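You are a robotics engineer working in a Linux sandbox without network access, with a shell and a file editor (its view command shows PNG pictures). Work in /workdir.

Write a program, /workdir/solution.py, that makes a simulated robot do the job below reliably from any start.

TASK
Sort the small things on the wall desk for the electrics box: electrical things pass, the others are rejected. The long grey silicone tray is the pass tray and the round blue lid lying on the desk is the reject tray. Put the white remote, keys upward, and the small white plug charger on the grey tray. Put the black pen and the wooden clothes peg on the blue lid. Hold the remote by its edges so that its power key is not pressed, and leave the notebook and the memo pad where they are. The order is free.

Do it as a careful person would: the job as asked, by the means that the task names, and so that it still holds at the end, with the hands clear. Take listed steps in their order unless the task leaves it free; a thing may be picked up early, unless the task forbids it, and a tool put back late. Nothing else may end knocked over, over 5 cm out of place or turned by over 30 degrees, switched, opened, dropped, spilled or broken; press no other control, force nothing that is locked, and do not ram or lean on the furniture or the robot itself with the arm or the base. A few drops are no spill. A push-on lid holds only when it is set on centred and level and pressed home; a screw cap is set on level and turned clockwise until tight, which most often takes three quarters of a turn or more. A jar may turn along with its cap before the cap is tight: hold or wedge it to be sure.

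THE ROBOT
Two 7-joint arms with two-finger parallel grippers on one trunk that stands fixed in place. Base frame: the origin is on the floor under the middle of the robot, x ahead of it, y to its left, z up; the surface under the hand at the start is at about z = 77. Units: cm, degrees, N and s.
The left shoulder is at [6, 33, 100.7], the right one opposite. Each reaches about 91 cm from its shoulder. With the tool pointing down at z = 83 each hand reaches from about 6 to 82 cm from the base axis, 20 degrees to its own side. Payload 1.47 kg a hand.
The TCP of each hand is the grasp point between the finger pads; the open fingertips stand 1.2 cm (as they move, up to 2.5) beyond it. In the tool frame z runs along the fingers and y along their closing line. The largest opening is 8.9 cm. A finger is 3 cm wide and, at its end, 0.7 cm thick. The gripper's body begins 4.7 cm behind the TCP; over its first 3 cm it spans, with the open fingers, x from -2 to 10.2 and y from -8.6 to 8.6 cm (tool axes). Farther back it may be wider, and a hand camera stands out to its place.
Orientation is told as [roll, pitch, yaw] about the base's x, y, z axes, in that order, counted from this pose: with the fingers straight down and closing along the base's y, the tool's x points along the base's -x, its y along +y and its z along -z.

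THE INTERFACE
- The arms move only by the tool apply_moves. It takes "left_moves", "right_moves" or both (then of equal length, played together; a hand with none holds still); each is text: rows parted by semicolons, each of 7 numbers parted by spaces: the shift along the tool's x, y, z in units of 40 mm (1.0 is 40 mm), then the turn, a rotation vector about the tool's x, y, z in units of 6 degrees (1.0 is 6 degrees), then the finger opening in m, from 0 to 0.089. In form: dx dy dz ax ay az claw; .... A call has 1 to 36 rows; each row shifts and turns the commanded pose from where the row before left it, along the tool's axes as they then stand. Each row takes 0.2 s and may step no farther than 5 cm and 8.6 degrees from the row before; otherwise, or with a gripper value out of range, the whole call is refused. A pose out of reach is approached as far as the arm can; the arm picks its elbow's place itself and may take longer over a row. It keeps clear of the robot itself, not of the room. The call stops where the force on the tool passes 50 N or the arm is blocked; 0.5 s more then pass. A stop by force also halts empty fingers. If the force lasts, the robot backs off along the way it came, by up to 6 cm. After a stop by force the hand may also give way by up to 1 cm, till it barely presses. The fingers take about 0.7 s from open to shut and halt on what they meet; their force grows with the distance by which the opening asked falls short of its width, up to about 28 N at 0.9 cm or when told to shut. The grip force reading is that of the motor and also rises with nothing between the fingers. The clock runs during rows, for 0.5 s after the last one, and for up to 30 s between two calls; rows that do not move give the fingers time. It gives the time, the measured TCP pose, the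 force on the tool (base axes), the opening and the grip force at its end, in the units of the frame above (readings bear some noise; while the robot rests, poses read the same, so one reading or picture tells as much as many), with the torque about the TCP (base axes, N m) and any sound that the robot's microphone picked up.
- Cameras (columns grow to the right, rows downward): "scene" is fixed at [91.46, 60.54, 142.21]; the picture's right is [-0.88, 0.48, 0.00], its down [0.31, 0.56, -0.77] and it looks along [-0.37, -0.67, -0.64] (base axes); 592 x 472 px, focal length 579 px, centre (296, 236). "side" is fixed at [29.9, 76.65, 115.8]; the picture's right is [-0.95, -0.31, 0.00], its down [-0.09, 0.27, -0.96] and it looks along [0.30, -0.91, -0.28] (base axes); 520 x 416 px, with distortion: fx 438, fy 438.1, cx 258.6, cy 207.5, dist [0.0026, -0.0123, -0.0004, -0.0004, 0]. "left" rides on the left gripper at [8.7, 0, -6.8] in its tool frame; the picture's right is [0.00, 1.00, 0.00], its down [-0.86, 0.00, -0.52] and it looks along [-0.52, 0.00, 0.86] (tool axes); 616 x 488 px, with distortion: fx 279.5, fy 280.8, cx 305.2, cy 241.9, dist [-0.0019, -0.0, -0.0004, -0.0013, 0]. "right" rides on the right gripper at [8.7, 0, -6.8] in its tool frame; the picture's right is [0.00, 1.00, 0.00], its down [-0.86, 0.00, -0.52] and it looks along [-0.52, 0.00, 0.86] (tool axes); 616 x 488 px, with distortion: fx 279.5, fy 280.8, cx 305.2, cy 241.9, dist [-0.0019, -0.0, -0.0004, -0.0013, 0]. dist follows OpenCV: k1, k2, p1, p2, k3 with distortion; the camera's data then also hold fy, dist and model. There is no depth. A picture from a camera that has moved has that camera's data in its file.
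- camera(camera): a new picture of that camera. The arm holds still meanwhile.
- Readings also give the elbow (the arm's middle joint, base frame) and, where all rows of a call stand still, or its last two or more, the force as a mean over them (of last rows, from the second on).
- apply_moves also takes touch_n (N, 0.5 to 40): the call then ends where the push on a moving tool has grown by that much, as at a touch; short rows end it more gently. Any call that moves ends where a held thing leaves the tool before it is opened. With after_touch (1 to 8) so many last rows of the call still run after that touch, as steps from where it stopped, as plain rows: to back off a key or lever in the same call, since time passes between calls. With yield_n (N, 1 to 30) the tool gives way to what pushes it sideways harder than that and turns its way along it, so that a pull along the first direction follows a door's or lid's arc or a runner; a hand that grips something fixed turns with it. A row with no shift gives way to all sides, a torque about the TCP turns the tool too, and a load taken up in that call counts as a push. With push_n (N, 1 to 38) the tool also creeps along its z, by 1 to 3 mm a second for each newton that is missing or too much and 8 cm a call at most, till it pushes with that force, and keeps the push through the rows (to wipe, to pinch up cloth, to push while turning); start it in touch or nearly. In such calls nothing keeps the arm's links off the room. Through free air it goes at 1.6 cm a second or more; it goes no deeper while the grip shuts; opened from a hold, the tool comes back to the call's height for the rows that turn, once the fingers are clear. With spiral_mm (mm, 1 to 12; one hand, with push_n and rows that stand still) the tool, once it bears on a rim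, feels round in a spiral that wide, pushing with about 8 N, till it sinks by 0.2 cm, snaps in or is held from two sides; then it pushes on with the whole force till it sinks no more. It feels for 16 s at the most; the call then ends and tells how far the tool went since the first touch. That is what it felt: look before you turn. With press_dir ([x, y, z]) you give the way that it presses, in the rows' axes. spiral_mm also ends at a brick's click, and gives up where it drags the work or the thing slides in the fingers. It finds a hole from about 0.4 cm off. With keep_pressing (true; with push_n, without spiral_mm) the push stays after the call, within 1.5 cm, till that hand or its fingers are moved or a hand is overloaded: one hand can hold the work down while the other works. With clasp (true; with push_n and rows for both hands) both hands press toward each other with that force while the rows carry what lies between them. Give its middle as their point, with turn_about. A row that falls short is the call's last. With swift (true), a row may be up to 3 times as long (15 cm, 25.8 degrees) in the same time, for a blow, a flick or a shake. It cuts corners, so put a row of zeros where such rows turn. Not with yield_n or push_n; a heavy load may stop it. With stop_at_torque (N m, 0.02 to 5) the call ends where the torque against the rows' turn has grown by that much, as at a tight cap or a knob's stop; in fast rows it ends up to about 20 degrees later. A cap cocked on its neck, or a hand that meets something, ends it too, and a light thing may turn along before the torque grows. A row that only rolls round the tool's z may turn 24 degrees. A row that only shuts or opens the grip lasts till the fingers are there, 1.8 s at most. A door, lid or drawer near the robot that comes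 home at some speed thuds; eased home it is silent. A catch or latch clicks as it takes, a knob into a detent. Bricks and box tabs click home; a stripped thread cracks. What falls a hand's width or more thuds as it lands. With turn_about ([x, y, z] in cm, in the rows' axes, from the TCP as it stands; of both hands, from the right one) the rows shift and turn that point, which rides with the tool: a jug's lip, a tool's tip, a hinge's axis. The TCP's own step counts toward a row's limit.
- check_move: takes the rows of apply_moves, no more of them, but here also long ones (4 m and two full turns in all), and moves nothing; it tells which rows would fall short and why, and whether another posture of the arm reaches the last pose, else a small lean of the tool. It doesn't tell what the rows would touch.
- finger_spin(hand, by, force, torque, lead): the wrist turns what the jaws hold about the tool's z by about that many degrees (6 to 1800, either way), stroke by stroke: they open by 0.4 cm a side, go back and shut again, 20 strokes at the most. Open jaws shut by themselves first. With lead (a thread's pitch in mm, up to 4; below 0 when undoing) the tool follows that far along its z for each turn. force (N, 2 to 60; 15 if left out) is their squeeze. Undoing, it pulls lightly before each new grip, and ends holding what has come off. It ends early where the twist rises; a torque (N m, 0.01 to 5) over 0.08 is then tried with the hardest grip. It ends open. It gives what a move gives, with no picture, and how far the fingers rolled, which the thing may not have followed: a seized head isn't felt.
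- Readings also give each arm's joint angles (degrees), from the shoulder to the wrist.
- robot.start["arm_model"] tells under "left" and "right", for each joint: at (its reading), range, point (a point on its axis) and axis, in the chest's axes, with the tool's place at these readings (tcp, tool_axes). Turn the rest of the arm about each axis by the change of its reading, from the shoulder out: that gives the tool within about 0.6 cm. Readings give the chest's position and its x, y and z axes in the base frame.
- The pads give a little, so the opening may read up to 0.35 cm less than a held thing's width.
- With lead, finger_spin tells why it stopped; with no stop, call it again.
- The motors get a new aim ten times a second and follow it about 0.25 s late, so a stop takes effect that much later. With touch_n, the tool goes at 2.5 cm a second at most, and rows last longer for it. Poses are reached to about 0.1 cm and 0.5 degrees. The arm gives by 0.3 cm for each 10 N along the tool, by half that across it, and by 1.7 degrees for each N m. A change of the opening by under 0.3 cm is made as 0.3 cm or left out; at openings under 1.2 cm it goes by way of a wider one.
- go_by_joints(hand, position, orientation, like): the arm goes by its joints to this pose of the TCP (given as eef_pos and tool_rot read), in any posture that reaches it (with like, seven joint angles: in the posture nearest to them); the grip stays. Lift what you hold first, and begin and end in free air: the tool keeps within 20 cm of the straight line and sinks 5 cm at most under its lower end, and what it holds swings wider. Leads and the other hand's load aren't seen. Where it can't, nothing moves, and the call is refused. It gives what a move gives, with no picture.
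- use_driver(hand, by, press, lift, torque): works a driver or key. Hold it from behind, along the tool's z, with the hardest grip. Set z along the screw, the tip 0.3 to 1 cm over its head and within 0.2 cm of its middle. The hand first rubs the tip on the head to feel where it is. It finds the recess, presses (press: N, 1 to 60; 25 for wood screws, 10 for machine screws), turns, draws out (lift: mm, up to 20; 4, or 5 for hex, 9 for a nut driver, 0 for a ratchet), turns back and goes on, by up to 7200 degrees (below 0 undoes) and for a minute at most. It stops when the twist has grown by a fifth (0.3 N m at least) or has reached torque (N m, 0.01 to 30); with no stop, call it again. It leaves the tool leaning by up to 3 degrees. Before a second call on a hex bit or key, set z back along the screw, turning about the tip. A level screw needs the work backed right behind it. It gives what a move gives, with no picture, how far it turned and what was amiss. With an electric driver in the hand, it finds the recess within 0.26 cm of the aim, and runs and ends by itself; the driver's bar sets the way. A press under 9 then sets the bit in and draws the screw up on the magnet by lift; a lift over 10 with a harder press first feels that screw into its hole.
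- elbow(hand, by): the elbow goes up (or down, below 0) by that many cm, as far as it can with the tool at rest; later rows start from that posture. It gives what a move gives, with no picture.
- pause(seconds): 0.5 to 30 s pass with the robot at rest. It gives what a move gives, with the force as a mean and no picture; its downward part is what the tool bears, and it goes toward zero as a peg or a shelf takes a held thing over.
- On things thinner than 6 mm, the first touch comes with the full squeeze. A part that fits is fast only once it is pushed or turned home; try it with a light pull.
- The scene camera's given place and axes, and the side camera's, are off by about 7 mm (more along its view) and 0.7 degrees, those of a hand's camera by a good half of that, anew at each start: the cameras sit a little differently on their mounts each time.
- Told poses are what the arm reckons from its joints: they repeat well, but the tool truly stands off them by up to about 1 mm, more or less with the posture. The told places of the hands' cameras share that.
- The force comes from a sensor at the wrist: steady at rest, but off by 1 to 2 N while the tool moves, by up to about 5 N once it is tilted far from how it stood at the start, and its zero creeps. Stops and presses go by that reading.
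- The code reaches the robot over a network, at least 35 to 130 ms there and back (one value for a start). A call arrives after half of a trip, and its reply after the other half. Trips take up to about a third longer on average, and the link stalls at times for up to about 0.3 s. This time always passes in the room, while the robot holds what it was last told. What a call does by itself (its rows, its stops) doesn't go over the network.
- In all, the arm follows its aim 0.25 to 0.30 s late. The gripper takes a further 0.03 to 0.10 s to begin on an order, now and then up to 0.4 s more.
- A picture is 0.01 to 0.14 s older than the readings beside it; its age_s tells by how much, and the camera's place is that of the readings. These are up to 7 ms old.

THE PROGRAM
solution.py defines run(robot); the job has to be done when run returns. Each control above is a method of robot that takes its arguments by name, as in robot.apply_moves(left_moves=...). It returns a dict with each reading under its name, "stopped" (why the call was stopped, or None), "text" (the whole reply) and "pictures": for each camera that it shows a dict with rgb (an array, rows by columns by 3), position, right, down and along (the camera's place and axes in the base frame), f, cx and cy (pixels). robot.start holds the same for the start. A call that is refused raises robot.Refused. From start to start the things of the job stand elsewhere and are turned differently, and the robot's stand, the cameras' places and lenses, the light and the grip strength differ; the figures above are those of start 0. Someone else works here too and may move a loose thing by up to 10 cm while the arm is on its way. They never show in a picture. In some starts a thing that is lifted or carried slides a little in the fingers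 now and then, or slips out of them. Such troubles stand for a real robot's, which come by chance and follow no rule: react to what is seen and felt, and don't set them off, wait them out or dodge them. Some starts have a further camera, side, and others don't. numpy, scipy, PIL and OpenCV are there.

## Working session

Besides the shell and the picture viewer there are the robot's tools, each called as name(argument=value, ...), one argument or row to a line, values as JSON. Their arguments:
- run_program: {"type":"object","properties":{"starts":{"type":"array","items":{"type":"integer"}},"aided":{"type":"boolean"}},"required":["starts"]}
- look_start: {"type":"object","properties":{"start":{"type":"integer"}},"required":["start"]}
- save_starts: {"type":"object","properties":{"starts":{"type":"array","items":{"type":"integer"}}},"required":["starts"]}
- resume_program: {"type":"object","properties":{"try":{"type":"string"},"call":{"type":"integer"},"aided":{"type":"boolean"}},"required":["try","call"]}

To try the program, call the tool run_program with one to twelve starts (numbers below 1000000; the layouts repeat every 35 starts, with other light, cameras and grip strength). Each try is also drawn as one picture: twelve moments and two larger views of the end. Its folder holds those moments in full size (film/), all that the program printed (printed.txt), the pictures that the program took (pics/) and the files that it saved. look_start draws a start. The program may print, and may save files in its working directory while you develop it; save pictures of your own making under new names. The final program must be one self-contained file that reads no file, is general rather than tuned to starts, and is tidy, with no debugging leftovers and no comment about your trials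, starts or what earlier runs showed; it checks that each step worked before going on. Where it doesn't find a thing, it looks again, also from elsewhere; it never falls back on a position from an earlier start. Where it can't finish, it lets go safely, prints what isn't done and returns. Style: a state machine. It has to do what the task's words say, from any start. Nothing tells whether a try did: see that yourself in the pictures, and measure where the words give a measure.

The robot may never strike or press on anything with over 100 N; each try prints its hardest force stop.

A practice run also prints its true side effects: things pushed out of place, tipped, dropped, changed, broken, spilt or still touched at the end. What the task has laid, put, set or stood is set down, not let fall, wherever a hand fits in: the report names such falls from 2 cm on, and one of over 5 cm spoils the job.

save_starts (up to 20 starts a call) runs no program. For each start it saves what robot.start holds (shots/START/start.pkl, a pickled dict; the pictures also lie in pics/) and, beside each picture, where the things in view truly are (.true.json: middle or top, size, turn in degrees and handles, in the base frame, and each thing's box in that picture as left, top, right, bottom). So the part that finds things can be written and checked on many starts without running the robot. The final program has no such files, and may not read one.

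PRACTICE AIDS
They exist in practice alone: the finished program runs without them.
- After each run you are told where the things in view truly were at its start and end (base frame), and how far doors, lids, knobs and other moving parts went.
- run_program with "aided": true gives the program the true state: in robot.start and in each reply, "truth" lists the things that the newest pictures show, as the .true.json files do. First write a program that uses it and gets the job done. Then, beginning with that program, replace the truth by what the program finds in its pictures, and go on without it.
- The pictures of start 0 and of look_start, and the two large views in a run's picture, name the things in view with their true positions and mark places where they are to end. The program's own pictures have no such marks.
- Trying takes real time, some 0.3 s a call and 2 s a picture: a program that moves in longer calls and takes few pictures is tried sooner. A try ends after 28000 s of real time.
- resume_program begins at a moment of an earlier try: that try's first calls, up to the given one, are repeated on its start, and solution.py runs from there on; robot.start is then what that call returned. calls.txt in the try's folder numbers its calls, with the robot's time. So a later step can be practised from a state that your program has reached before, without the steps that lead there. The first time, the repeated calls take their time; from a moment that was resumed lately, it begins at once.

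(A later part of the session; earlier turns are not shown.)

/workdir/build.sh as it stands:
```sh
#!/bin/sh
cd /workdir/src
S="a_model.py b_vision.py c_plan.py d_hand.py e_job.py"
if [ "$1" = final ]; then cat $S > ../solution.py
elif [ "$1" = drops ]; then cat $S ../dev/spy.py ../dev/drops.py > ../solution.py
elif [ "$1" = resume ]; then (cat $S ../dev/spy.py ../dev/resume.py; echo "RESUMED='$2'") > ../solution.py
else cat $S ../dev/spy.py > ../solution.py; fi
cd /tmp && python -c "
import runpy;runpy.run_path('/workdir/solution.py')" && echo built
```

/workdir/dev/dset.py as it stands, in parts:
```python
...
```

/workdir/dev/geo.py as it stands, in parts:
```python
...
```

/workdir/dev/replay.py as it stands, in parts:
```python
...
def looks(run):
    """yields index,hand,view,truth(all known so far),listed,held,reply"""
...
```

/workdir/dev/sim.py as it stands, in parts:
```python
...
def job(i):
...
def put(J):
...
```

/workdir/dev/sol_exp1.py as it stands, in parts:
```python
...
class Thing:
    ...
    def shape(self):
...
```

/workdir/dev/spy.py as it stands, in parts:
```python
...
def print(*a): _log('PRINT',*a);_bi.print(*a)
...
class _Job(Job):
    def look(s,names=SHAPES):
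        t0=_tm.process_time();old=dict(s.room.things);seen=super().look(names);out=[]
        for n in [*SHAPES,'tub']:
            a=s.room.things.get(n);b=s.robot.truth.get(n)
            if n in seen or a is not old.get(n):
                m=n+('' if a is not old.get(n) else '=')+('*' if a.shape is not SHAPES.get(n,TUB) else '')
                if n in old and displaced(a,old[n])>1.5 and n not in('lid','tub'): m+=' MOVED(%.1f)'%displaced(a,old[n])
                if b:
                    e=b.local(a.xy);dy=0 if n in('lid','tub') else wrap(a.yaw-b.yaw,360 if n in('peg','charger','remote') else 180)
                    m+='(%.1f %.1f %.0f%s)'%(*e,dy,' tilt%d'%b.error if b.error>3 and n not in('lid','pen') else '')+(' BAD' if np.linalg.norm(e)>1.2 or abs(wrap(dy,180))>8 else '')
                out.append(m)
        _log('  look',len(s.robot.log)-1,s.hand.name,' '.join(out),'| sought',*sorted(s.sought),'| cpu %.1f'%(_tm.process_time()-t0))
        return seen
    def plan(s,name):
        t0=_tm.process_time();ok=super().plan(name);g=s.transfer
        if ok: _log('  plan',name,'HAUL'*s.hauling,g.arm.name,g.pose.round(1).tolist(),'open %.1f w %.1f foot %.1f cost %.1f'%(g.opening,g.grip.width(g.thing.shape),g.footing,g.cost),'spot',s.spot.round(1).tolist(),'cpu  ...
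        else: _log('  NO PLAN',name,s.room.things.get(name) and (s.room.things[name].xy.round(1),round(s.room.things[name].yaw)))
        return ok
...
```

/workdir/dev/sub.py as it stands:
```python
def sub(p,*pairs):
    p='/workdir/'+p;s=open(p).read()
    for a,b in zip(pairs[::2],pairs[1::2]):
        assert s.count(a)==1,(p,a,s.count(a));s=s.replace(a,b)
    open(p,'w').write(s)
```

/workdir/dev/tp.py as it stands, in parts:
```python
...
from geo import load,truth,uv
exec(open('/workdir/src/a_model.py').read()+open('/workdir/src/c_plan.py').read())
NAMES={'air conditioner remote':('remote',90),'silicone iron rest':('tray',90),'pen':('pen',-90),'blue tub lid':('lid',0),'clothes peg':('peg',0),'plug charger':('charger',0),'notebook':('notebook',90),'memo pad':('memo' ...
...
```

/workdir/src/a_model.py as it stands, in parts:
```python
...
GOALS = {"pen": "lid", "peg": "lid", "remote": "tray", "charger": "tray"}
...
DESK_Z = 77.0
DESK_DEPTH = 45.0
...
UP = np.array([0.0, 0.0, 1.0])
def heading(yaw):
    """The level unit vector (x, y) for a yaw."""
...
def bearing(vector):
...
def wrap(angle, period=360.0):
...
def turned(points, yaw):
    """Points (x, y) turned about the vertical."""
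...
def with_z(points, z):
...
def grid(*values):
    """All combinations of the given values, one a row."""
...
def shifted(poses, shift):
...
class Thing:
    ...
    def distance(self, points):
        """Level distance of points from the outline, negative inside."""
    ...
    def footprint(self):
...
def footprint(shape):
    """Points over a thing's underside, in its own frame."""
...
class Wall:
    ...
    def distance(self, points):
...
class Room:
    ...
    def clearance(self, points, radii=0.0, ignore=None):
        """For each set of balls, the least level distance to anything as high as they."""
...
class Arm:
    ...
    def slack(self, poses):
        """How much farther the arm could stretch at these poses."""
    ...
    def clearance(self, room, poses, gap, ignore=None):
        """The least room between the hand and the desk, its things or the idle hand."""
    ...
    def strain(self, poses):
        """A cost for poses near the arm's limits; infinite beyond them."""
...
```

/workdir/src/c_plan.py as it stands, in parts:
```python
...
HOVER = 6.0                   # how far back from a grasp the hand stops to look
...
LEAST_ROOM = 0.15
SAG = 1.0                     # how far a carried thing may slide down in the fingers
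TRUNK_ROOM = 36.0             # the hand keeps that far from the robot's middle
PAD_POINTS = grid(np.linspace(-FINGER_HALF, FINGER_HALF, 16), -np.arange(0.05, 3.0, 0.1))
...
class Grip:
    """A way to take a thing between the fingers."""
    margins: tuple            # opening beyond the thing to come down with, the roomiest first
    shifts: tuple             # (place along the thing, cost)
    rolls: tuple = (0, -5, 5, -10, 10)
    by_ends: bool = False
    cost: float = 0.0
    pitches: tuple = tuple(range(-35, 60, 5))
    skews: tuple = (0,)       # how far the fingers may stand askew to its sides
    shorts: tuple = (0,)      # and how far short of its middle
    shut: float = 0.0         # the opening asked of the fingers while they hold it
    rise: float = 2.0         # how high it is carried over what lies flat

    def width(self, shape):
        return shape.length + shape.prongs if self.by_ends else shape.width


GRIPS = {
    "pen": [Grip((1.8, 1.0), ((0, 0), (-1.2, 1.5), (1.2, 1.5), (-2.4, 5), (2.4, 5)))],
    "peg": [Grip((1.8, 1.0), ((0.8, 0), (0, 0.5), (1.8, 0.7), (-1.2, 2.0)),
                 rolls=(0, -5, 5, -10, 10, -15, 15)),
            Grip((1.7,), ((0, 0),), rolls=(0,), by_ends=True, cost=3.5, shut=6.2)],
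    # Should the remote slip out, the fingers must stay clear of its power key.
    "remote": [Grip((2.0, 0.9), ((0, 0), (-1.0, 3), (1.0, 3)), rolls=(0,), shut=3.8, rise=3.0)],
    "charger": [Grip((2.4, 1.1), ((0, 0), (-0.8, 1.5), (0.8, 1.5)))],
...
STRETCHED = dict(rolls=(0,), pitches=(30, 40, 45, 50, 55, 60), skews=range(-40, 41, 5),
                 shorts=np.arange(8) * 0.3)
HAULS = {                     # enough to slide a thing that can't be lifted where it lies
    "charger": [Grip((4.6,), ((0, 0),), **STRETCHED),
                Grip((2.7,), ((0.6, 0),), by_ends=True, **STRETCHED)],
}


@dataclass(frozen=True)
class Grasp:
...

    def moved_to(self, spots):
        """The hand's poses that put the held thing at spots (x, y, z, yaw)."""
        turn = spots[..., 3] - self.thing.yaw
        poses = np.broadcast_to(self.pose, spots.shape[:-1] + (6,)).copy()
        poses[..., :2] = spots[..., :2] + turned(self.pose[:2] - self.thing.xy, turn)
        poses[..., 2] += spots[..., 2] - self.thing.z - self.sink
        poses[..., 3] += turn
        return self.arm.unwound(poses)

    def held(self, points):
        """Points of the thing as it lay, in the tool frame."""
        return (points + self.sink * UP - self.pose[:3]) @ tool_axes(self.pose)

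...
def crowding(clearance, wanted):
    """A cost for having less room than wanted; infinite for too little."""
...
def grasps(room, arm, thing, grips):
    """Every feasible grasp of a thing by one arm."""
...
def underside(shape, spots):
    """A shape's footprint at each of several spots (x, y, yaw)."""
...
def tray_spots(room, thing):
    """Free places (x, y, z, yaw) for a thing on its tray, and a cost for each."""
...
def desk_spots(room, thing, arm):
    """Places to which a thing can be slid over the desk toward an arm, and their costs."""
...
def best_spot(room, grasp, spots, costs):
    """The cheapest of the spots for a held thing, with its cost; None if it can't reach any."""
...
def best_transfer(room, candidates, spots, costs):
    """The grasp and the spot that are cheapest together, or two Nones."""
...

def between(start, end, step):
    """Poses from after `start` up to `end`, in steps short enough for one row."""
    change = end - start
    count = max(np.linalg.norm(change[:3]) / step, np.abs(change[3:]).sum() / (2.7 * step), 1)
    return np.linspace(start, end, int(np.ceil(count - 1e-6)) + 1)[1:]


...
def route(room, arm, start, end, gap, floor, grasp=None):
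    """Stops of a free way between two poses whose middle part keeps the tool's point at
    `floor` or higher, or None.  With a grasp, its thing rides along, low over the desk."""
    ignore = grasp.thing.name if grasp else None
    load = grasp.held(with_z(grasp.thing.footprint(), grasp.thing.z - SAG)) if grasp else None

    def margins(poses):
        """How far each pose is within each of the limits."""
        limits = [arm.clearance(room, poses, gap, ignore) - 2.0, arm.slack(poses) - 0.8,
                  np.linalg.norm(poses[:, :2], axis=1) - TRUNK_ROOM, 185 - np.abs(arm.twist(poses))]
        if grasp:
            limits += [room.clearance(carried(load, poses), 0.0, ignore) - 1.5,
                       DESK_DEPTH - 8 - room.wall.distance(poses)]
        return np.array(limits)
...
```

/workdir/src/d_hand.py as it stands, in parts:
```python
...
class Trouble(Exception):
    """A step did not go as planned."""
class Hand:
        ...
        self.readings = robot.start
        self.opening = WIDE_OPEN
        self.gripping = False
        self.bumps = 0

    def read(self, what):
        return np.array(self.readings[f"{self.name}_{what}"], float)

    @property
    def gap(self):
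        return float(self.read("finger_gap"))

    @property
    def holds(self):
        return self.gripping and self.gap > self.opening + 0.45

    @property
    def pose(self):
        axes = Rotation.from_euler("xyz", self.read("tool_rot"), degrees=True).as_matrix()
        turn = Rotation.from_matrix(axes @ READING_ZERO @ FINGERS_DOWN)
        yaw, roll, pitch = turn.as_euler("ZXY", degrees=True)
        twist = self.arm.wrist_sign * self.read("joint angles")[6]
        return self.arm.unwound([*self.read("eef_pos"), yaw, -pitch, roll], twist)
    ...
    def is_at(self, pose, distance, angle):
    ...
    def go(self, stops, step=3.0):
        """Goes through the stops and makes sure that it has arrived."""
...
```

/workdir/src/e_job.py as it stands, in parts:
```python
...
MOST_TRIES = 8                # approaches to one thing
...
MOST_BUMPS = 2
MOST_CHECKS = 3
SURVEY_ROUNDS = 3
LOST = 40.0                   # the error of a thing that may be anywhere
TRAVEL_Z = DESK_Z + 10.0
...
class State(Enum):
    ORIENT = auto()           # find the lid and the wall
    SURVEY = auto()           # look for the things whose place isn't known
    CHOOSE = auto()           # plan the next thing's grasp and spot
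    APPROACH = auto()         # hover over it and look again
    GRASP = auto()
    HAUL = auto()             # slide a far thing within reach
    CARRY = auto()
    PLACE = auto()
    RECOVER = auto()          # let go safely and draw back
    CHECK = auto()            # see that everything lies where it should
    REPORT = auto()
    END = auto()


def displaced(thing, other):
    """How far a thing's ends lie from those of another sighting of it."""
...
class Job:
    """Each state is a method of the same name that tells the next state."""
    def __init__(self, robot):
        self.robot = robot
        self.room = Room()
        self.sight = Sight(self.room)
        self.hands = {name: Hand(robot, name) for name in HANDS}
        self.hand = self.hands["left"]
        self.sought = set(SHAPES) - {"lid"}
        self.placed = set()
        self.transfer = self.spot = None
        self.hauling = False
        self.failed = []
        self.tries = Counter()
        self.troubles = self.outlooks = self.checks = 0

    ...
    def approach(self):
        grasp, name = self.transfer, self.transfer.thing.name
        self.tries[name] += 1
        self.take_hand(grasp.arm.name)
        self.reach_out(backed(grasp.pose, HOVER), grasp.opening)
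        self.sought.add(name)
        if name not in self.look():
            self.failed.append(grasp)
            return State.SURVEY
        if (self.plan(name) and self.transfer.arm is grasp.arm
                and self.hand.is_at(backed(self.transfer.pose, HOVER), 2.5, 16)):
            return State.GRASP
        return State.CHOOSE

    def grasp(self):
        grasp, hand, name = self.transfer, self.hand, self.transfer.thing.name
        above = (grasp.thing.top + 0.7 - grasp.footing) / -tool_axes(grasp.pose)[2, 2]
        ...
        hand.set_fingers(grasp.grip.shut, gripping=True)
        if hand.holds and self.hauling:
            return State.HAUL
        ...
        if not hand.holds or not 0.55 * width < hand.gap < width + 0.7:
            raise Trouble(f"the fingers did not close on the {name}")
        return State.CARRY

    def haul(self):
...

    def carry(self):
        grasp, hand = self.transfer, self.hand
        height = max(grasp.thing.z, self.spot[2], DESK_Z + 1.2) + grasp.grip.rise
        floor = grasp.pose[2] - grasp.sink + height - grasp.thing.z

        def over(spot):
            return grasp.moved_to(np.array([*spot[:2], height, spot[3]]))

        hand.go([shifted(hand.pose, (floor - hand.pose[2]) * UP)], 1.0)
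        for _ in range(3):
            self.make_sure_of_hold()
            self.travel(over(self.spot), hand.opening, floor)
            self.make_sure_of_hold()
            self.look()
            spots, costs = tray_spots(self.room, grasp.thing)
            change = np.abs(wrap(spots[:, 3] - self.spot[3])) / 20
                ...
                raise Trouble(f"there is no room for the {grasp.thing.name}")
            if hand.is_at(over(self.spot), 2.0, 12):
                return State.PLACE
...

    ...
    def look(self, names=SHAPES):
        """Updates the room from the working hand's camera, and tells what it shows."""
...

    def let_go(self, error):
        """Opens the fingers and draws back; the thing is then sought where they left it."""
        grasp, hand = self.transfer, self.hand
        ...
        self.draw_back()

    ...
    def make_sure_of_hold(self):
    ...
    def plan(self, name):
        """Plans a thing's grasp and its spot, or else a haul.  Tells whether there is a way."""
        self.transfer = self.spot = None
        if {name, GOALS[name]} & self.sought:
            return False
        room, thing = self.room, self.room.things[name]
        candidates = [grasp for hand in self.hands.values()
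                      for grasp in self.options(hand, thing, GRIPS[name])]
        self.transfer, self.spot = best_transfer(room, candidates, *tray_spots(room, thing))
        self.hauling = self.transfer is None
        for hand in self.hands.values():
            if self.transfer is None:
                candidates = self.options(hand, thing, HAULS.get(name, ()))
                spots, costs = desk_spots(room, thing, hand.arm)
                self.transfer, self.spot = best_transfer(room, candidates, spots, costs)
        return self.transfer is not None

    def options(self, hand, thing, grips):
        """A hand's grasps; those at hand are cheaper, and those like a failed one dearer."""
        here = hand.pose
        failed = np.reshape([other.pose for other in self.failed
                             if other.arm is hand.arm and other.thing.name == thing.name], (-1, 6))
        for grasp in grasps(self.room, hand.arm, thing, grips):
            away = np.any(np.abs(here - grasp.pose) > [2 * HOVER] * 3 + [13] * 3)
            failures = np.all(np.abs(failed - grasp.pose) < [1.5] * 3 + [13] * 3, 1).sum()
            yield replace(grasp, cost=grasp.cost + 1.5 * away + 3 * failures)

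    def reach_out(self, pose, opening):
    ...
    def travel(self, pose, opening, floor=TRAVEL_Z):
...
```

```bash
cd /workdir/dev; cp -r ../src ../src_019; cat > c2.py <<'E'
from sub import sub
sub('src/c_plan.py',
'SAG = 1.0                     # how far a carried thing may slide down in the fingers\n',
'FLAT_TOP = DESK_Z + 2.0       # the top of all that lies flat on the desk\n',
'''    rise: float = 2.0         # how high it is carried over what lies flat
''','',
'rolls=(0,), shut=3.8, rise=3.0)]','rolls=(0,), shut=3.8)]',
'''by_ends=True, **STRETCHED)],
}
''','''by_ends=True, **STRETCHED)],
}
RAKE = "pen"                  # held by one end, it reaches round what is too far to haul
RAKE_GRIPS = [Grip((1.8, 1.0), ((-4.8, 0), (4.8, 0)), rolls=(0,), pitches=(40, 45, 50, 55))]
''',
'''    def moved_to(self, spots):
''','''    @property
    def sag(self):
        """How far the thing may slide down and still hang in the fingertips."""
        return self.thing.shape.height + 0.3

    def moved_to(self, spots):
''',
'''    def held(self, points):
''','''    def over(self, spot):
        """The hand's pose that carries the thing low over a spot."""
        height = max(self.thing.z, FLAT_TOP) + self.sag + 0.1
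        return self.moved_to(np.array([*spot[:2], height, spot[3]]))

    def held(self, points):
''',
'''    load = grasp.held(with_z(grasp.thing.footprint(), grasp.thing.z - SAG)) if grasp else None
''','''    load = grasp and grasp.held(with_z(grasp.thing.footprint(), grasp.thing.z - grasp.sag))
''',
'''def between(start, end, step):
''','''def best_stroke(room, grasp, thing):
    """A stroke with the held rake's side that sweeps a thing toward the arm: the rake's
    first spot, its way and the cost, which is infinite if there is no such stroke."""
    arm, rake = grasp.arm, grasp.thing
    side, slant, overlap, length = grid((-1, 1), range(15, 65, 5), (1.5, 2.5, 3.5), (5, 9)).T
    yaws = bearing(thing.xy - arm.shoulder[:2]) + side * slant
    behind = np.max((thing.xy - thing.footprint()) @ heading(yaws + 90 * side).T, 0) + 1.3
    places = np.column_stack([overlap - rake.shape.length / 2, -side * behind])
    spots = np.column_stack([with_z(thing.xy + turned(places, yaws), thing.z + 0.6),
                             yaws + rake.yaw - grasp.pose[3]])
    ways = with_z(length[:, None] * heading(yaws + 90 * side), 0.0)
    swept = np.hstack([underside(rake.shape, spots), thing.footprint() + 0 * places[:, None]])
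    poses = grasp.moved_to(spots)
    room_left = [clearance for way in (0 * ways, ways / 2, ways) for clearance in (
        arm.clearance(room, shifted(poses, way), rake.shape.width, rake.name),
        room.clearance(with_z(swept, thing.z + 0.1) + way[:, None], 0.0, thing.name))]
    costs = (crowding(np.min(room_left, 0) - 0.4, 2.0) + 0.3 * arm.strain(poses)
             + (3.5 - overlap) ** 2 + 2 * (9 - length * np.sin(np.radians(slant))))
    costs[room.wall.distance(thing.xy + ways[:, :2]) > DESK_DEPTH - 5] = np.inf
    return spots[costs.argmin()], ways[costs.argmin()], costs.min()


def between(start, end, step):
''')
sub('src/e_job.py',
'''    CARRY = auto()
''','''    RAKE = auto()             # sweep a still farther one closer
    CARRY = auto()
''',
'''        self.transfer = self.spot = None
        self.hauling = False
''','''        self.task = self.transfer = self.spot = self.sequel = None
''',
'''        self.tries[name] += 1
''','''        self.tries[self.task] += 1
''',
'''        if (self.plan(name) and self.transfer.arm is grasp.arm
''','''        if (self.plan(self.task) and self.transfer.arm is grasp.arm
''',
'if hand.holds and self.hauling:','if hand.holds and self.sequel is State.HAUL:',
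'''            raise Trouble(f"the fingers did not close on the {name}")
        return State.CARRY
''','''            raise Trouble(f"the fingers did not close on the {name}")
        return self.sequel
''',
'''    def carry(self):
        grasp, hand = self.transfer, self.hand
        height = max(grasp.thing.z, self.spot[2], DESK_Z + 1.2) + grasp.grip.rise
        floor = grasp.pose[2] - grasp.sink + height - grasp.thing.z

        def over(spot):
            return grasp.moved_to(np.array([*spot[:2], height, spot[3]]))

        hand.go([shifted(hand.pose, (floor - hand.pose[2]) * UP)], 1.0)
        for _ in range(3):
            self.make_sure_of_hold()
            self.travel(over(self.spot), hand.opening, floor)
            self.make_sure_of_hold()
            self.look()
''','''    def rake(self):
        grasp, hand, thing = self.transfer, self.hand, self.room.things[self.task]
        spot, way, cost = best_stroke(self.room, grasp, thing)
        if (np.isinf(cost) or self.task in self.sought or self.tries[self.task] >= MOST_TRIES
                or grasps(self.room, hand.arm, thing, GRIPS[self.task])):
            return State.CARRY
        self.tries[self.task] += 1
        self.bring_over(spot)
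        if displaced(self.room.things[self.task], thing) < 0.9:
            pose = grasp.moved_to(spot)
            self.room.things[self.task] = replace(thing, xy=thing.xy + 0.9 * way[:2], error=3.0)
            self.sought.add(self.task)
            hand.go([pose, shifted(pose, way), shifted(grasp.over(spot), 0.7 * way)], 0.7)
            self.look()
        return State.RAKE

    def carry(self):
        grasp, hand = self.transfer, self.hand
        for _ in range(3):
            self.bring_over(self.spot)
''',
'if hand.is_at(over(self.spot), 2.0, 12):','if hand.is_at(grasp.over(self.spot), 2.0, 12):',
'''    def let_go(self, error):
''','''    def bring_over(self, spot):
        """Lifts the held thing, carries it over a spot and looks."""
        hand, pose = self.hand, self.transfer.over(spot)
        if hand.pose[2] < pose[2] - 0.5:
            hand.go([shifted(hand.pose, (pose[2] - hand.pose[2]) * UP)], 1.0)
        self.make_sure_of_hold()
        self.travel(pose, hand.opening, pose[2])
        self.make_sure_of_hold()
        self.look()

    def let_go(self, error):
''',
'''        """Plans a thing's grasp and its spot, or else a haul.  Tells whether there is a way."""
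        self.transfer = self.spot = None
        if {name, GOALS[name]} & self.sought:
            return False
        room, thing = self.room, self.room.things[name]
        candidates = [grasp for hand in self.hands.values()
                      for grasp in self.options(hand, thing, GRIPS[name])]
        self.transfer, self.spot = best_transfer(room, candidates, *tray_spots(room, thing))
        self.hauling = self.transfer is None
        for hand in self.hands.values():
            if self.transfer is None:
                candidates = self.options(hand, thing, HAULS.get(name, ()))
                spots, costs = desk_spots(room, thing, hand.arm)
                self.transfer, self.spot = best_transfer(room, candidates, spots, costs)
        return self.transfer is not None

    def options(self, hand, thing, grips):
        """A hand's grasps; those at hand are cheaper, and those like a failed one dearer."""
        here = hand.pose
        failed = np.reshape([other.pose for other in self.failed
                             if other.arm is hand.arm and other.thing.name == thing.name], (-1, 6))
        for grasp in grasps(self.room, hand.arm, thing, grips):
            away = np.any(np.abs(here - grasp.pose) > [2 * HOVER] * 3 + [13] * 3)
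            failures = np.all(np.abs(failed - grasp.pose) < [1.5] * 3 + [13] * 3, 1).sum()
            yield replace(grasp, cost=grasp.cost + 1.5 * away + 3 * failures)
''','''        """Plans the next grasp for a thing's sake, and its spot.  Tells whether there is one."""
        self.task, self.transfer, self.spot = name, None, None
        if not {name, GOALS[name]} & self.sought:
            for self.sequel, candidates, spots in self.means(self.room.things[name]):
                self.transfer, self.spot = best_transfer(self.room, candidates, *spots)
                if self.transfer:
                    return True
        return False

    def means(self, thing):
        """Ways to move a thing, the most direct first: each a state, grasps and spots."""
        room, hands = self.room, self.hands.values()
        yield State.CARRY, self.options(hands, thing, GRIPS[thing.name]), tray_spots(room, thing)
        if thing.name in HAULS:
            for hand in hands:
                yield (State.HAUL, self.options([hand], thing, HAULS[thing.name]),
                       desk_spots(room, thing, hand.arm))
            if RAKE not in self.sought:
                rakes = [replace(grasp, cost=grasp.cost + best_stroke(room, grasp, thing)[2])
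                         for grasp in self.options(hands, room.things[RAKE], RAKE_GRIPS)]
                yield State.RAKE, rakes, tray_spots(room, room.things[RAKE])

    def options(self, hands, thing, grips):
        """The hands' grasps; those at hand are cheaper, and those like a failed one dearer."""
        for hand in hands:
            here = hand.pose
            failed = np.reshape([other.pose for other in self.failed if other.arm is hand.arm
                                 and other.thing.name == thing.name], (-1, 6))
            for grasp in grasps(self.room, hand.arm, thing, grips):
                away = np.any(np.abs(here - grasp.pose) > [2 * HOVER] * 3 + [13] * 3)
                failures = np.all(np.abs(failed - grasp.pose) < [1.5] * 3 + [13] * 3, 1).sum()
                yield replace(grasp, cost=grasp.cost + 1.5 * away + 3 * failures)
''')
sub('dev/spy.py',"'HAUL'*s.hauling","s.sequel.name")
E
python c2.py; cd ..; sh build.sh; cat dev/resume.py; sed -n 1,40p dev/sim.py; tail -22 runs/019_start74/dbg.txt | cut -c1-170
```

```text
built

# dev only: a resumed run gets the first run's start data, and fresh readings
_run=run
def run(robot):
    import os
    first=_pk.load(open('/workdir/runs/'+RESUMED+'/log.pkl','rb'))[0][2]
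    now=robot.pause(seconds=0.5);pics={}
    for c in first['pictures']: pics.update(robot.camera(camera=c)['pictures'])
    robot.start={**first,**now,'pictures':pics,'arm_model':first['arm_model']}
    _run(robot)
"""planner-only simulation: random moves of one thing on the 20 known layouts. sim.py thing n part"""
from dset import *
from geo import load,truth,uv
from collections import Counter
import time
NAMES={'air conditioner remote':('remote',90),'silicone iron rest':('tray',90),'pen':('pen',-90),'blue tub lid':('lid',0),'clothes peg':('peg',0),'plug charger':('charger',0),'notebook':('notebook',90),'memo pad':('memo',90),'wet wipes tub':('tub',0)}
def tthing(t):
    n,dy=NAMES[t['name']];xy=np.array(t['centre'][:2]);yaw=t['yaw']+dy
    if n=='charger': xy=xy-.85*heading(yaw)
    if n=='peg': xy=xy+.38*heading(yaw+90)
    return Thing(n,SHAPES.get(n,TUB),xy,t['foot_top_z'][0],yaw,.3)
WV={5:70.8,12:75.8,14:70.8,16:75.8}
def troom(i):
    T=truth(i);r=Room()
    for t in T.values():
        if t['name'] in NAMES: th=tthing(t);r.things[th.name]=th
    r.wall=Wall(-45,uv(T['right desk drawer']['centre'])[1]+28.4 if 'right desk drawer' in T else WV[i])
    return r
def job(i):
    r=R();r.start=load(i);r.Refused=KeyError;J=Job(r);J.room=troom(i);J.sought=set();return J
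def put(J):
    n=J.transfer.thing.name;t=J.room.things[n];J.room.things[n]=replace(t,xy=J.spot[:2],z=J.spot[2],yaw=J.spot[3])
if __name__=='__main__':
  name=sys.argv[1];N=int(sys.argv[2]);part=int(sys.argv[3]);res=Counter()
  for i in range(part,20,2):
    J=job(i);rng=np.random.default_rng(i);room=J.room
    for n in GOALS:
        if n==name: break
        assert J.plan(n);put(J)
    t0=room.things[name];sh=J.hands['left'].arm.shoulder
    for k in range(N):
        while 1:
            t=t0 if k==0 else replace(t0,xy=t0.xy+rng.uniform(3,10)*heading(rng.uniform(0,360)),yaw=t0.yaw+rng.uniform(-20,20))
            if name!='charger' and k: t=replace(t,z=float(room.support(name,t.xy)))
            fp=t.footprint()
            if k==0 or (room.clearance(with_z(fp,t.z+.2),0,name)>.5 and np.ptp(room.support(name,fp))<.1 and room.wall.distance(fp).max()<DESK_DEPTH): break
        room.things[name]=t;seq=[];r0=np.linalg.norm(t.xy-sh[:2])
        for _ in range(5):
            if not J.plan(name): seq.append('NONE');break
            g=J.transfer
CHOOSE
  NO PLAN charger (array([98.4, 21.9]), 107)
CHECK
SURVEY
   . 61 140.1 left 16 [64.15, -6.35, 100.64] [0.2, 30.0, 149.9] F [-0.3, -0.6, -0.2] gap 8.9 q [33, 24, 2, 90, -5, 36, 7] e [20, 24, 125] 
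  look 62 left lid(0.1 -0.0 0) notebook=(-0.0 -0.2 -1) memo(-0.0 -0.7 -0) pen(0.0 0.0 0) peg(-0.2 -0.3 0) | sought charger remote tray | cpu 0.5
   . 63 143.4 left 11 [41.61, -7.77, 101.47] [-0.1, 20.4, 135.1] F [0.1, -0.3, -0.2] gap 8.9 q [39, -2, 10, 118, -2, 44, 6] e [9, 30, 130] 
  look 64 left lid=(0.1 -0.0 0) tray(0.3 0.1 -0) notebook=(-0.0 -0.2 -1) memo(-0.3 -0.7 -0) remote(0.0 -0.0 -1) pen=(0.0 0.0 0) peg=(-0.2 -0.3 0) | sought charger | cpu 0
   . 65 149.1 left 22 [88.62, 21.92, 91.07] [-0.5, 39.9, 179.6] F [-0.3, -0.4, -0.2] gap 8.9 q [15, 58, -12, 57, 5, 26, 8] e [33, 27, 112] 
  look 66 left charger(-0.2 0.1 -1) tub(0.3 -0.2 0) | sought | cpu 0.3
CHOOSE
  NO PLAN charger (array([98.4, 21.9]), 107)
CHECK
SURVEY
   . 67 153.4 left 16 [64.24, -6.4, 100.67] [0.5, 29.9, 150.4] F [-0.1, -0.4, -0.4] gap 8.9 q [36, 25, -2, 89, -2, 36, 6] e [20, 23, 125] 
  look 68 left lid(0.1 -0.0 0) notebook=(-0.0 -0.2 -1) memo(-0.0 -0.7 -0) pen(0.0 -0.0 -0) peg(-0.2 -0.2 -0) | sought charger remote tray | cpu 0.5
   . 69 156.8 left 11 [41.67, -7.84, 101.52] [-0.3, 19.9, 135.0] F [-0.1, -0.4, -0.4] gap 8.9 q [43, -2, 6, 117, -2, 44, 6] e [9, 29, 130] 
  look 70 left lid=(0.1 -0.0 0) tray(0.2 0.1 -0) notebook=(-0.0 -0.2 -1) memo(-0.4 -0.8 -0) remote(0.1 -0.0 -1) pen=(0.0 -0.0 -0) peg=(-0.2 -0.2 -0) | sought charger | cp
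   . 71 162.2 left 22 [88.68, 21.72, 91.03] [0.4, 40.0, -180.0] F [-0.3, -0.6, -0.1] gap 8.9 q [16, 58, -14, 57, 9, 26, 6] e [33, 27, 112] 
  look 72 left charger(-0.2 0.1 -1) tub(0.0 0.2 0) | sought | cpu 0.3
REPORT
PRINT Not done: the charger is not on the tray.
```

```bash
cd /workdir/dev; cat > sim3.py <<'E'
from sim import *
res=Counter();part=int(sys.argv[1])
for i in range(part,20,2):
    J=job(i);rng=np.random.default_rng(i);room=J.room
    for n in ('pen','peg','remote'): assert J.plan(n);put(J)
    t0=room.things['charger'];sh=J.hands['left'].arm.shoulder;pen=room.things['pen'];k=0
    for _ in range(400):
        t=replace(t0,xy=t0.xy+rng.uniform(3,10)*heading(rng.uniform(0,360)),yaw=rng.uniform(0,360));fp=t.footprint();r0=np.linalg.norm(t.xy-sh[:2])
        if r0<90 or room.clearance(with_z(fp,t.z+.2),0,'charger')<.5 or room.wall.distance(fp).max()>DESK_DEPTH: continue
        k+=1
        if k>6: break
        room.things['charger']=t;room.things['pen']=pen;seq=[];c0=time.process_time()
        for _ in range(5):
            if not J.plan('charger'): seq.append('NONE');break
            g=J.transfer;t=room.things['charger']
            if J.sequel is State.CARRY: seq.append('ok');break
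            if J.sequel is State.HAUL: seq.append('haul');room.things['charger']=replace(t,xy=J.spot[:2]);continue
            here=g.over(np.array([*g.thing.xy,0,g.thing.yaw]))
            for _ in range(3):
                t=room.things['charger']
                if grasps(room,g.arm,t,GRIPS['charger']): break
                spot,way,c=best_stroke(room,g,t)
                if np.isinf(c): seq.append('nostroke');break
                rt=route(room,g.arm,here,g.over(spot),1,g.over(spot)[2],g);here=shifted(g.over(spot),.7*way)
                room.things['charger']=replace(t,xy=t.xy+.88*way[:2]);p=g.moved_to(spot)
                seq.append('rake(p%d slant %d slack %.1f c%.0f %s r%.1f)'%(p[4],wrap(p[3]-bearing(t.xy-sh[:2])),g.arm.slack(p),c,'' if rt else 'NOROUTE',np.linalg.norm(room.things['charger'].xy-sh[:2])))
            if not route(room,g.arm,here,g.over(J.spot),1,g.over(spot)[2],g): seq.append('NOBACK')
            put(J)
        print(i,'r %.1f wall %.1f'%(r0,room.wall.distance(fp.mean(0))),*seq,'cpu %.1f'%(time.process_time()-c0),flush=True)
E
(python sim3.py 0 > w0.txt 2>&1 &  python sim3.py 1 > w1.txt 2>&1; wait); cat w0.txt w1.txt | sort -k3 -n | cut -c1-170
```

```text
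13 r 90.0 wall 24.1 haul ok cpu 1.0
2 r 90.0 wall 16.8 haul ok cpu 0.7
2 r 90.0 wall 18.3 haul ok cpu 0.5
8 r 90.0 wall 25.5 haul ok cpu 0.5
14 r 90.1 wall 14.1 haul ok cpu 1.2
16 r 90.1 wall 26.3 haul ok cpu 1.0
17 r 90.1 wall 13.9 haul haul ok cpu 0.8
4 r 90.1 wall 19.9 haul ok cpu 0.6
15 r 90.2 wall 31.4 haul ok cpu 1.0
15 r 90.2 wall 33.5 haul ok cpu 0.9
15 r 90.2 wall 35.5 haul ok cpu 0.9
16 r 90.2 wall 21.9 haul ok cpu 1.1
16 r 90.2 wall 23.0 haul ok cpu 1.0
17 r 90.2 wall 13.5 haul ok cpu 0.7
15 r 90.3 wall 35.0 haul ok cpu 0.9
17 r 90.3 wall 13.1 haul ok cpu 0.5
6 r 90.3 wall 13.2 rake(p45 slant 25 slack 0.5 c11  r87.3) rake(p45 slant 35 slack 0.5 c9  r83.0) rake(p45 slant 45 slack 1.3 c6  r77.6) ok cpu 1.8
15 r 90.4 wall 33.3 haul ok cpu 1.2
8 r 90.4 wall 21.0 rake(p40 slant -20 slack 0.6 c13  r88.0) rake(p40 slant -30 slack 0.4 c10  r84.4) rake(p40 slant 35 slack 1.4 c8  r80.1) haul ok cpu 1.8
17 r 90.6 wall 13.9 rake(p45 slant 25 slack 1.0 c12  r87.6) rake(p45 slant 30 slack 1.8 c9  r83.9) rake(p45 slant 45 slack 0.5 c6  r78.5) ok cpu 2.2
13 r 90.7 wall 25.3 NONE cpu 0.7
17 r 90.7 wall 13.1 rake(p45 slant 25 slack 0.3 c11  r87.7) ok cpu 1.8
4 r 90.7 wall 24.4 rake(p40 slant -20 slack 0.5 c13  r88.3) rake(p40 slant -30 slack 0.5 c10  r84.6) ok cpu 1.5
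13 r 90.8 wall 25.4 NONE cpu 0.9
14 r 90.8 wall 10.6 rake(p50 slant 56 slack 0.5 c23  r87.2) nostroke haul ok cpu 2.3
6 r 90.8 wall 7.0 rake(p45 slant 25 slack 0.6 c11  r87.7) ok cpu 1.7
16 r 90.9 wall 27.7 NONE cpu 0.8
13 r 91.0 wall 29.3 NONE cpu 0.7
15 r 91.0 wall 33.4 NONE cpu 0.7
16 r 91.1 wall 24.3 NONE cpu 0.8
6 r 91.3 wall 12.6 rake(p50 slant -25 slack 0.5 c11  r88.2) rake(p50 slant -35 slack 0.6 c9  r83.9) rake(p50 slant -45 slack 0.9 c6  r78.5) ok cpu 1.7
14 r 91.4 wall 11.5 NONE cpu 0.8
16 r 91.6 wall 26.4 NONE cpu 0.7
13 r 91.7 wall 24.8 NONE cpu 0.7
13 r 92.0 wall 25.1 NONE cpu 0.7
6 r 92.0 wall 18.6 rake(p55 slant -25 slack 0.8 c11  r89.0) ok cpu 1.4
4 r 92.6 wall 19.0 rake(p40 slant -15 slack 0.8 c15  r90.8) rake(p40 slant -20 slack 0.6 c13  r88.4) ok cpu 1.4
4 r 92.7 wall 17.2 rake(p40 slant -15 slack 0.7 c15  r91.0) rake(p40 slant -20 slack 0.4 c13  r88.6) ok cpu 1.4
4 r 93.1 wall 16.6 rake(p40 slant -15 slack 1.1 c18  r91.4) rake(p40 slant 20 slack 0.8 c14  r89.0) ok cpu 1.3
14 r 93.2 wall 9.7 NONE cpu 0.8
4 r 93.5 wall 16.1 rake(p40 slant -15 slack 0.7 c18  r91.8) rake(p40 slant -20 slack 0.6 c14  r89.4) rake(p40 slant -25 slack 0.8 c11  r86.4) ok cpu 1.5
14 r 93.9 wall 7.3 NONE cpu 0.8
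6 r 93.9 wall 13.4 rake(p55 slant 20 slack 0.6 c14  r91.5) rake(p55 slant 25 slack 0.9 c11  r88.5) rake(p55 slant 35 slack 0.8 c8  r84.2) haul ok cpu 1.9
14 r 94.5 wall 6.7 NONE cpu 0.8
6 r 94.5 wall 13.8 rake(p50 slant 15 slack 0.5 c15  r92.8) rake(p50 slant 20 slack 1.1 c13  r90.4) rake(p50 slant 25 slack 1.3 c11  r87.3) haul ok cpu 1.9
```

```bash
cd /workdir/dev; cat > c1.py <<'E'
from sim import *
for i in range(20):
    J=job(i);room=J.room
    for n in ('pen','peg','remote'): assert J.plan(n);put(J)
    arm=J.hands['left'].arm;sh=arm.shoulder;pen=room.things['pen'];t0=room.things['charger']
    G=grasps(room,arm,pen,RAKE_GRIPS)
    fw=[g for g in G if (pen.xy-g.pose[:2])@heading(g.pose[3])>0]
    print(i,'lid r %.1f'%np.linalg.norm(room.things['lid'].xy-sh[:2]),'pen off radial %.0f'%wrap(pen.yaw-bearing(pen.xy-sh[:2]),180),'wall %.1f'%room.wall.distance(pen.xy),'ch r %.1f'%np.linalg.norm(t0.xy-sh[:2]),len(G),[(int(g.pose[4]),round(g.cost),np.isfinite(best_spot(room,g,*tray_spots(room,pen))[1])*1) for g in fw])
E
python c1.py | sed 's/np.int64//g'
```

```text
0 lid r 77.9 pen off radial 64 wall 13.4 ch r 79.8 2 [(40, 4, (1)), (40, 5, (1))]
1 lid r 87.0 pen off radial 61 wall 10.2 ch r 74.2 0 []
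2 lid r 77.9 pen off radial 64 wall 13.4 ch r 80.2 2 [(40, 4, (1)), (40, 5, (1))]
3 lid r 77.6 pen off radial 64 wall 13.7 ch r 78.7 2 [(40, 4, (1)), (40, 5, (1))]
4 lid r 78.2 pen off radial 64 wall 13.1 ch r 87.1 2 [(40, 5, (1)), (40, 6, (1))]
5 lid r 83.0 pen off radial 59 wall 10.3 ch r 75.9 0 []
6 lid r 69.6 pen off radial 53 wall 10.1 ch r 85.7 16 [(40, 3, (1)), (45, 3, (1)), (50, 4, (1)), (55, 5, (1)), (40, 4, (1)), (45, 4, (1)), (50, 5, (1)), (55, 6, (1))]
7 lid r 76.9 pen off radial 61 wall 10.2 ch r 78.9 14 [(40, 3, (1)), (45, 3, (1)), (50, 4, (1)), (55, 7, (1)), (40, 4, (1)), (45, 4, (1)), (50, 5, (1)), (55, 8, (1))]
8 lid r 77.4 pen off radial 63 wall 13.9 ch r 80.6 2 [(40, 3, (1)), (40, 4, (1))]
9 lid r 74.9 pen off radial 9 wall 12.7 ch r 69.3 16 [(40, 3, (1)), (45, 4, (1)), (50, 5, (1)), (55, 6, (1)), (40, 4, (1)), (45, 4, (1)), (50, 5, (1)), (55, 6, (1))]
10 lid r 77.9 pen off radial 64 wall 13.4 ch r 68.3 2 [(40, 4, (1)), (40, 5, (1))]
11 lid r 72.2 pen off radial 40 wall 10.2 ch r 79.8 16 [(40, 3, (1)), (45, 3, (1)), (50, 4, (1)), (55, 5, (1)), (40, 4, (1)), (45, 4, (1)), (50, 5, (1)), (55, 6, (1))]
12 lid r 82.6 pen off radial 64 wall 13.8 ch r 73.4 0 []
13 lid r 86.6 pen off radial 63 wall 10.2 ch r 83.6 0 []
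14 lid r 84.2 pen off radial 54 wall 7.2 ch r 86.3 0 []
15 lid r 87.7 pen off radial 60 wall 10.2 ch r 81.3 0 []
16 lid r 86.4 pen off radial 63 wall 10.3 ch r 82.2 0 []
17 lid r 76.6 pen off radial 62 wall 10.2 ch r 81.1 14 [(40, 3, (1)), (45, 3, (1)), (50, 4, (1)), (40, 4, (1)), (45, 4, (1)), (50, 6, (1))]
18 lid r 73.5 pen off radial 29 wall 14.2 ch r 76.0 16 [(40, 3, (1)), (45, 3, (1)), (50, 4, (1)), (55, 5, (1)), (40, 4, (1)), (45, 4, (1)), (50, 5, (1)), (55, 6, (1))]
19 lid r 79.2 pen off radial 54 wall 7.1 ch r 70.4 12 [(40, 3, (1)), (45, 3, (1)), (50, 8, (1)), (55, 7, (1)), (40, 4, (1)), (45, 4, (1)), (50, 9, (1)), (55, 8, (1))]
```

```bash
cd /workdir/dev; cat > c2.py <<'E'
from sub import sub
sub('src/c_plan.py',
'''RAKE = "pen"                  # held by one end, it reaches round what is too far to haul
RAKE_GRIPS = [Grip((1.8, 1.0), ((-4.8, 0), (4.8, 0)), rolls=(0,), pitches=(40, 45, 50, 55))]
''','''RAKE = "remote"               # held near one end, it reaches round what is too far to haul
RAKE_GRIPS = [replace(GRIPS[RAKE][0], shifts=((-5.3, 0), (5.3, 0)), pitches=(40, 45, 50, 55, 60))]
''',
'''    behind = np.max((thing.xy - thing.footprint()) @ heading(yaws + 90 * side).T, 0) + 1.3
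    places = np.column_stack([overlap - rake.shape.length / 2, -side * behind])
''','''    behind = np.max((thing.xy - thing.footprint()) @ heading(yaws + 90 * side).T, 0) + 0.8
    places = np.column_stack([overlap - rake.shape.length / 2,
                              -side * (behind + rake.shape.width / 2)])
''')
E
python c2.py; cd ..; sh build.sh; cd dev; sed -i "s/room.things\['pen'\]/room.things[RAKE]/g; s/route(room,g.arm,here,g.over(spot),1,/route(room,g.arm,here,g.over(spot),4.8,/; s/g.over(J.spot),1,/g.over(J.spot),4.8,/" sim3.py; (python sim3.py 0 > w0.txt 2>&1 &  python sim3.py 1 > w1.txt 2>&1; wait); cat w0.txt w1.txt | sort -k3 -n | grep -v "[0-9] haul ok" | cut -c1-170
```

```text
built
17 r 90.1 wall 13.9 haul haul ok cpu 0.9
6 r 90.3 wall 13.2 rake(p45 slant 25 slack 0.6 c11  r87.3) rake(p45 slant 30 slack 1.9 c9  r83.6) rake(p45 slant 40 slack 1.8 c7  r78.7) ok cpu 2.8
8 r 90.4 wall 21.0 rake(p45 slant -24 slack 0.5 c11  r87.4) rake(p45 slant -29 slack 1.7 c9  r83.7) rake(p45 slant -35 slack 3.5 c9  r79.4) ok cpu 4.2
17 r 90.6 wall 13.9 rake(p50 slant 25 slack 1.0 c11  r87.6) rake(p50 slant 35 slack 0.4 c9  r83.3) rake(p50 slant 45 slack 0.5 c6  r77.9) ok cpu 4.5
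13 r 90.7 wall 25.3 rake(p45 slant 25 slack 0.4 c11  r87.7) rake(p45 slant -29 slack 0.5 c10  r84.0) ok cpu 4.3
17 r 90.7 wall 13.1 rake(p45 slant 25 slack 0.4 c11  r87.7) ok cpu 4.2
4 r 90.7 wall 24.4 rake(p45 slant -25 slack 0.4 c11  r87.6) rake(p45 slant -30 slack 1.9 c9  r84.0) ok cpu 4.3
13 r 90.8 wall 25.4 rake(p45 slant -25 slack 0.6 c11  r87.8) ok cpu 4.2
14 r 90.8 wall 10.6 rake(p40 slant -20 slack 0.4 c13  r88.4) nostroke haul ok cpu 4.1
6 r 90.8 wall 7.0 rake(p55 slant -25 slack 0.6 c13  r87.7) ok cpu 2.5
16 r 90.9 wall 27.7 rake(p50 slant -25 slack 0.9 c11  r87.8) rake(p50 slant -35 slack 0.6 c9  r83.5) rake(p50 slant -25 slack 8.2 c19  r81.8) ok cpu 4.3
13 r 91.0 wall 29.3 rake(p45 slant 25 slack 0.4 c11  r88.0) ok cpu 4.1
15 r 91.0 wall 33.4 rake(p45 slant -20 slack 0.8 c13  r88.6) rake(p45 slant 30 slack 0.7 c10  r84.9) rake(p45 slant -35 slack 1.4 c8  r80.6) ok cpu 4.5
16 r 91.1 wall 24.3 rake(p45 slant -25 slack 0.3 c11  r88.0) ok cpu 4.7
6 r 91.3 wall 12.6 rake(p50 slant -24 slack 0.5 c11  r88.2) rake(p50 slant -29 slack 1.9 c9  r84.5) rake(p50 slant -39 slack 1.5 c7  r79.7) ok cpu 2.7
14 r 91.4 wall 11.5 rake(p50 slant -20 slack 1.0 c12  r89.0) rake(p50 slant -24 slack 1.8 c14  r87.2) rake(p50 slant -35 slack 0.4 c16  r84.8) haul ok cpu 4.9
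16 r 91.6 wall 26.4 rake(p50 slant 24 slack 0.4 c11  r88.5) rake(p50 slant -30 slack 0.6 c10  r84.8) rake(p50 slant 40 slack 1.0 c7  r80.0) haul ok cpu 6.6
13 r 91.7 wall 24.8 rake(p45 slant 20 slack 1.1 c12  r89.3) ok cpu 3.9
13 r 92.0 wall 25.1 rake(p45 slant 20 slack 1.0 c12  r89.6) rake(p45 slant 25 slack 1.7 c11  r86.6) ok cpu 4.7
6 r 92.0 wall 18.6 rake(p45 slant -20 slack 0.7 c13  r89.6) rake(p45 slant -25 slack 1.8 c11  r86.6) ok cpu 2.9
4 r 92.6 wall 19.0 rake(p45 slant -20 slack 0.4 c13  r90.2) rake(p45 slant -25 slack 1.1 c11  r87.1) ok cpu 4.5
4 r 92.7 wall 17.2 rake(p50 slant -20 slack 1.1 c12  r90.3) rake(p50 slant -25 slack 1.6 c11  r87.2) ok cpu 4.4
4 r 93.1 wall 16.6 rake(p50 slant -20 slack 0.3 c13  r90.7) rake(p50 slant 25 slack 1.2 c11  r87.7) ok cpu 4.5
14 r 93.2 wall 9.7 rake(p50 slant -20 slack 0.3 c14  r90.8) rake(p50 slant -20 slack 1.8 c15  r89.4) rake(p50 slant -25 slack 1.4 c16  r87.6) ok cpu 3.8
4 r 93.5 wall 16.1 rake(p50 slant -20 slack 0.9 c13  r91.1) rake(p50 slant -24 slack 1.1 c11  r88.1) ok cpu 4.2
14 r 93.9 wall 7.3 rake(p50 slant -20 slack 0.4 c14  r91.5) rake(p50 slant -25 slack 0.6 c15  r89.7) nostroke haul ok cpu 4.6
6 r 93.9 wall 13.4 rake(p50 slant 15 slack 0.6 c14  r92.2) rake(p50 slant 19 slack 1.0 c12  r89.8) rake(p50 slant 25 slack 1.9 c11  r86.8) haul ok cpu 3.1
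14 r 94.5 wall 6.7 rake(p60 slant -20 slack 0.5 c14  r92.1) rake(p60 slant -25 slack 0.8 c19  r90.3) nostroke haul ok cpu 4.7
6 r 94.5 wall 13.8 rake(p50 slant 15 slack 1.0 c15  r92.8) rake(p50 slant 19 slack 0.5 c13  r90.4) rake(p50 slant 25 slack 1.3 c11  r87.3) haul ok cpu 3.0
```

```bash
cd /workdir/dev; cat > c2.py <<'E'
from sub import sub
s=open('/workdir/src/e_job.py').read()
a=s.index('    def rake(self):');b=s.index('    def carry(self):')
sub('src/e_job.py',s[a:b],'''    def rake(self):
        grasp, hand, room, name = self.transfer, self.hand, self.room, self.task
        for _ in range(MOST_STROKES):
            thing = room.things[name]
            spot, way, cost = best_stroke(room, grasp, thing)
            if name in self.sought or np.isinf(cost) or grasps(room, hand.arm, thing, GRIPS[name]):
                break
            self.bring_over(spot)
            if displaced(room.things[name], thing) < 0.9:
                room.things[name] = replace(thing, xy=thing.xy + 0.9 * way[:2], error=3.0)
                self.sought.add(name)
                pose = grasp.moved_to(spot)
                hand.go([pose, shifted(pose, way), shifted(grasp.over(spot), 0.7 * way)], 0.7)
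                self.look()
        return State.CARRY

''','MOST_CHECKS = 3\n','MOST_CHECKS = 3\nMOST_STROKES = 4              # of the rake, before it is put back\n')
E
python c2.py; cat >> resume.py <<'E'
_init=Job.__init__
def _i2(s,robot):
    _init(s,robot);s.placed=set(PLACED)
Job.__init__=_i2
PLACED=('pen','peg','remote')
E
cd ..; sh build.sh resume 019_start74; sed -n 50,64p runs/019_start74/calls.txt | cut -c1-100; grep -n "MOVED" runs/019_start74/dbg.txt | cut -c1-100;  grep -n "MOVED" runs/005_start6/dbg.txt | cut -c1-100; tail -3 runs/005_start6/calls.txt | cut -c1-100
```

```text
built
50 114.2 s apply_moves
51 115.8 s apply_moves
52 115.9 s camera
53 121.9 s apply_moves
54 121.9 s camera
55 126.9 s apply_moves
56 127.0 s camera
57 130.3 s apply_moves
58 130.3 s camera
59 135.7 s apply_moves
60 135.8 s camera
61 140.1 s apply_moves
62 140.2 s camera
63 143.4 s apply_moves
64 143.5 s camera
83:  look 54 left charger MOVED(6.2)(0.0 0.0 -2) tub(-0.0 -0.1 0) | sought | cpu 0.3
53 120.9 s apply_moves
54 127.1 s apply_moves
55 127.2 s cameragrep: runs/005_start6/dbg.txt: No such file or directory
```

resume_program(
  try="019_start74",
  call=62,
  aided=true,
)

```text
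start 74: the program ran to its end; ended at 285 s after 61 calls; force stops 0; side effects: none; picture: runs/020_start74/film.png
truly, at the start (base frame, cm): air conditioner remote middle [57.8, 10.8, 79.1], turned -45.0 degrees; silicone iron rest middle [44.6, -10.7, 77.6], turned 45.0 degrees; pen middle [65.2, 10.5, 78.7], turned -55.0 degrees; blue tub lid middle [71.1, -10.3, 77.5], turned -45.0 degrees; clothes peg middle [64.2, -30.4, 77.5], turned 18.0 degrees; plug charger middle [92.5, 25.6, 78.2], turned 107.0 degrees; power key middle [57.5, 10.4, 80.2], slid to -0.0 (shut 0.0, open 0.2); notebook middle [61.5, 7.1, 77.6], turned -51.0 degrees; memo pad middle [57.8, -1.2, 78.6], turned -69.0 degrees; peg jaw middle [64.4, -29.6, 77.5], turned to -0.0 degrees (shut 0.0, open 15.0); right desk drawer middle [62.7, 2.9, 68.0], slid to 0.0 (shut 0.0, open 28.0)
truly, at the end (base frame, cm): air conditioner remote middle [42.7, -8.5, 78.5], turned -134.0 degrees; silicone iron rest middle [44.6, -10.7, 77.6], turned 45.0 degrees; pen middle [70.8, -10.7, 78.4], turned -51.0 degrees; blue tub lid middle [71.1, -10.3, 77.5], turned -45.0 degrees; clothes peg middle [69.1, -7.8, 78.4], turned 40.0 degrees; plug charger middle [52.9, -17.1, 78.8], turned 45.0 degrees; power key middle [42.4, -8.2, 79.6], slid to -0.0 (shut 0.0, open 0.2); memo pad middle [57.8, -1.2, 78.6], turned -69.0 degrees; notebook middle [61.5, 7.1, 77.6], turned -51.0 degrees; peg jaw middle [69.0, -6.9, 78.4], turned to -0.0 degrees (shut 0.0, open 15.0); right desk drawer middle [62.7, 2.9, 68.0], slid to 0.0 (shut 0.0, open 28.0)
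truly, parts that move: power key slides from 0 (shut) to 2 (open) mm: -0 at the start, -0 to -0 on the way, -0 at the end; peg jaw turns from 0 (shut) to 15 (open) degrees: -0 at the start, -0 to -0 on the way, -0 at the end; right desk drawer slides from 0 (shut) to 280 (open) mm: 0 at the start, 0 to 0 on the way, 0 at the end; left desk drawer slides from 0 (shut) to 280 (open) mm: 0 at the start, 0 to 0 on the way, 0 at the end
```

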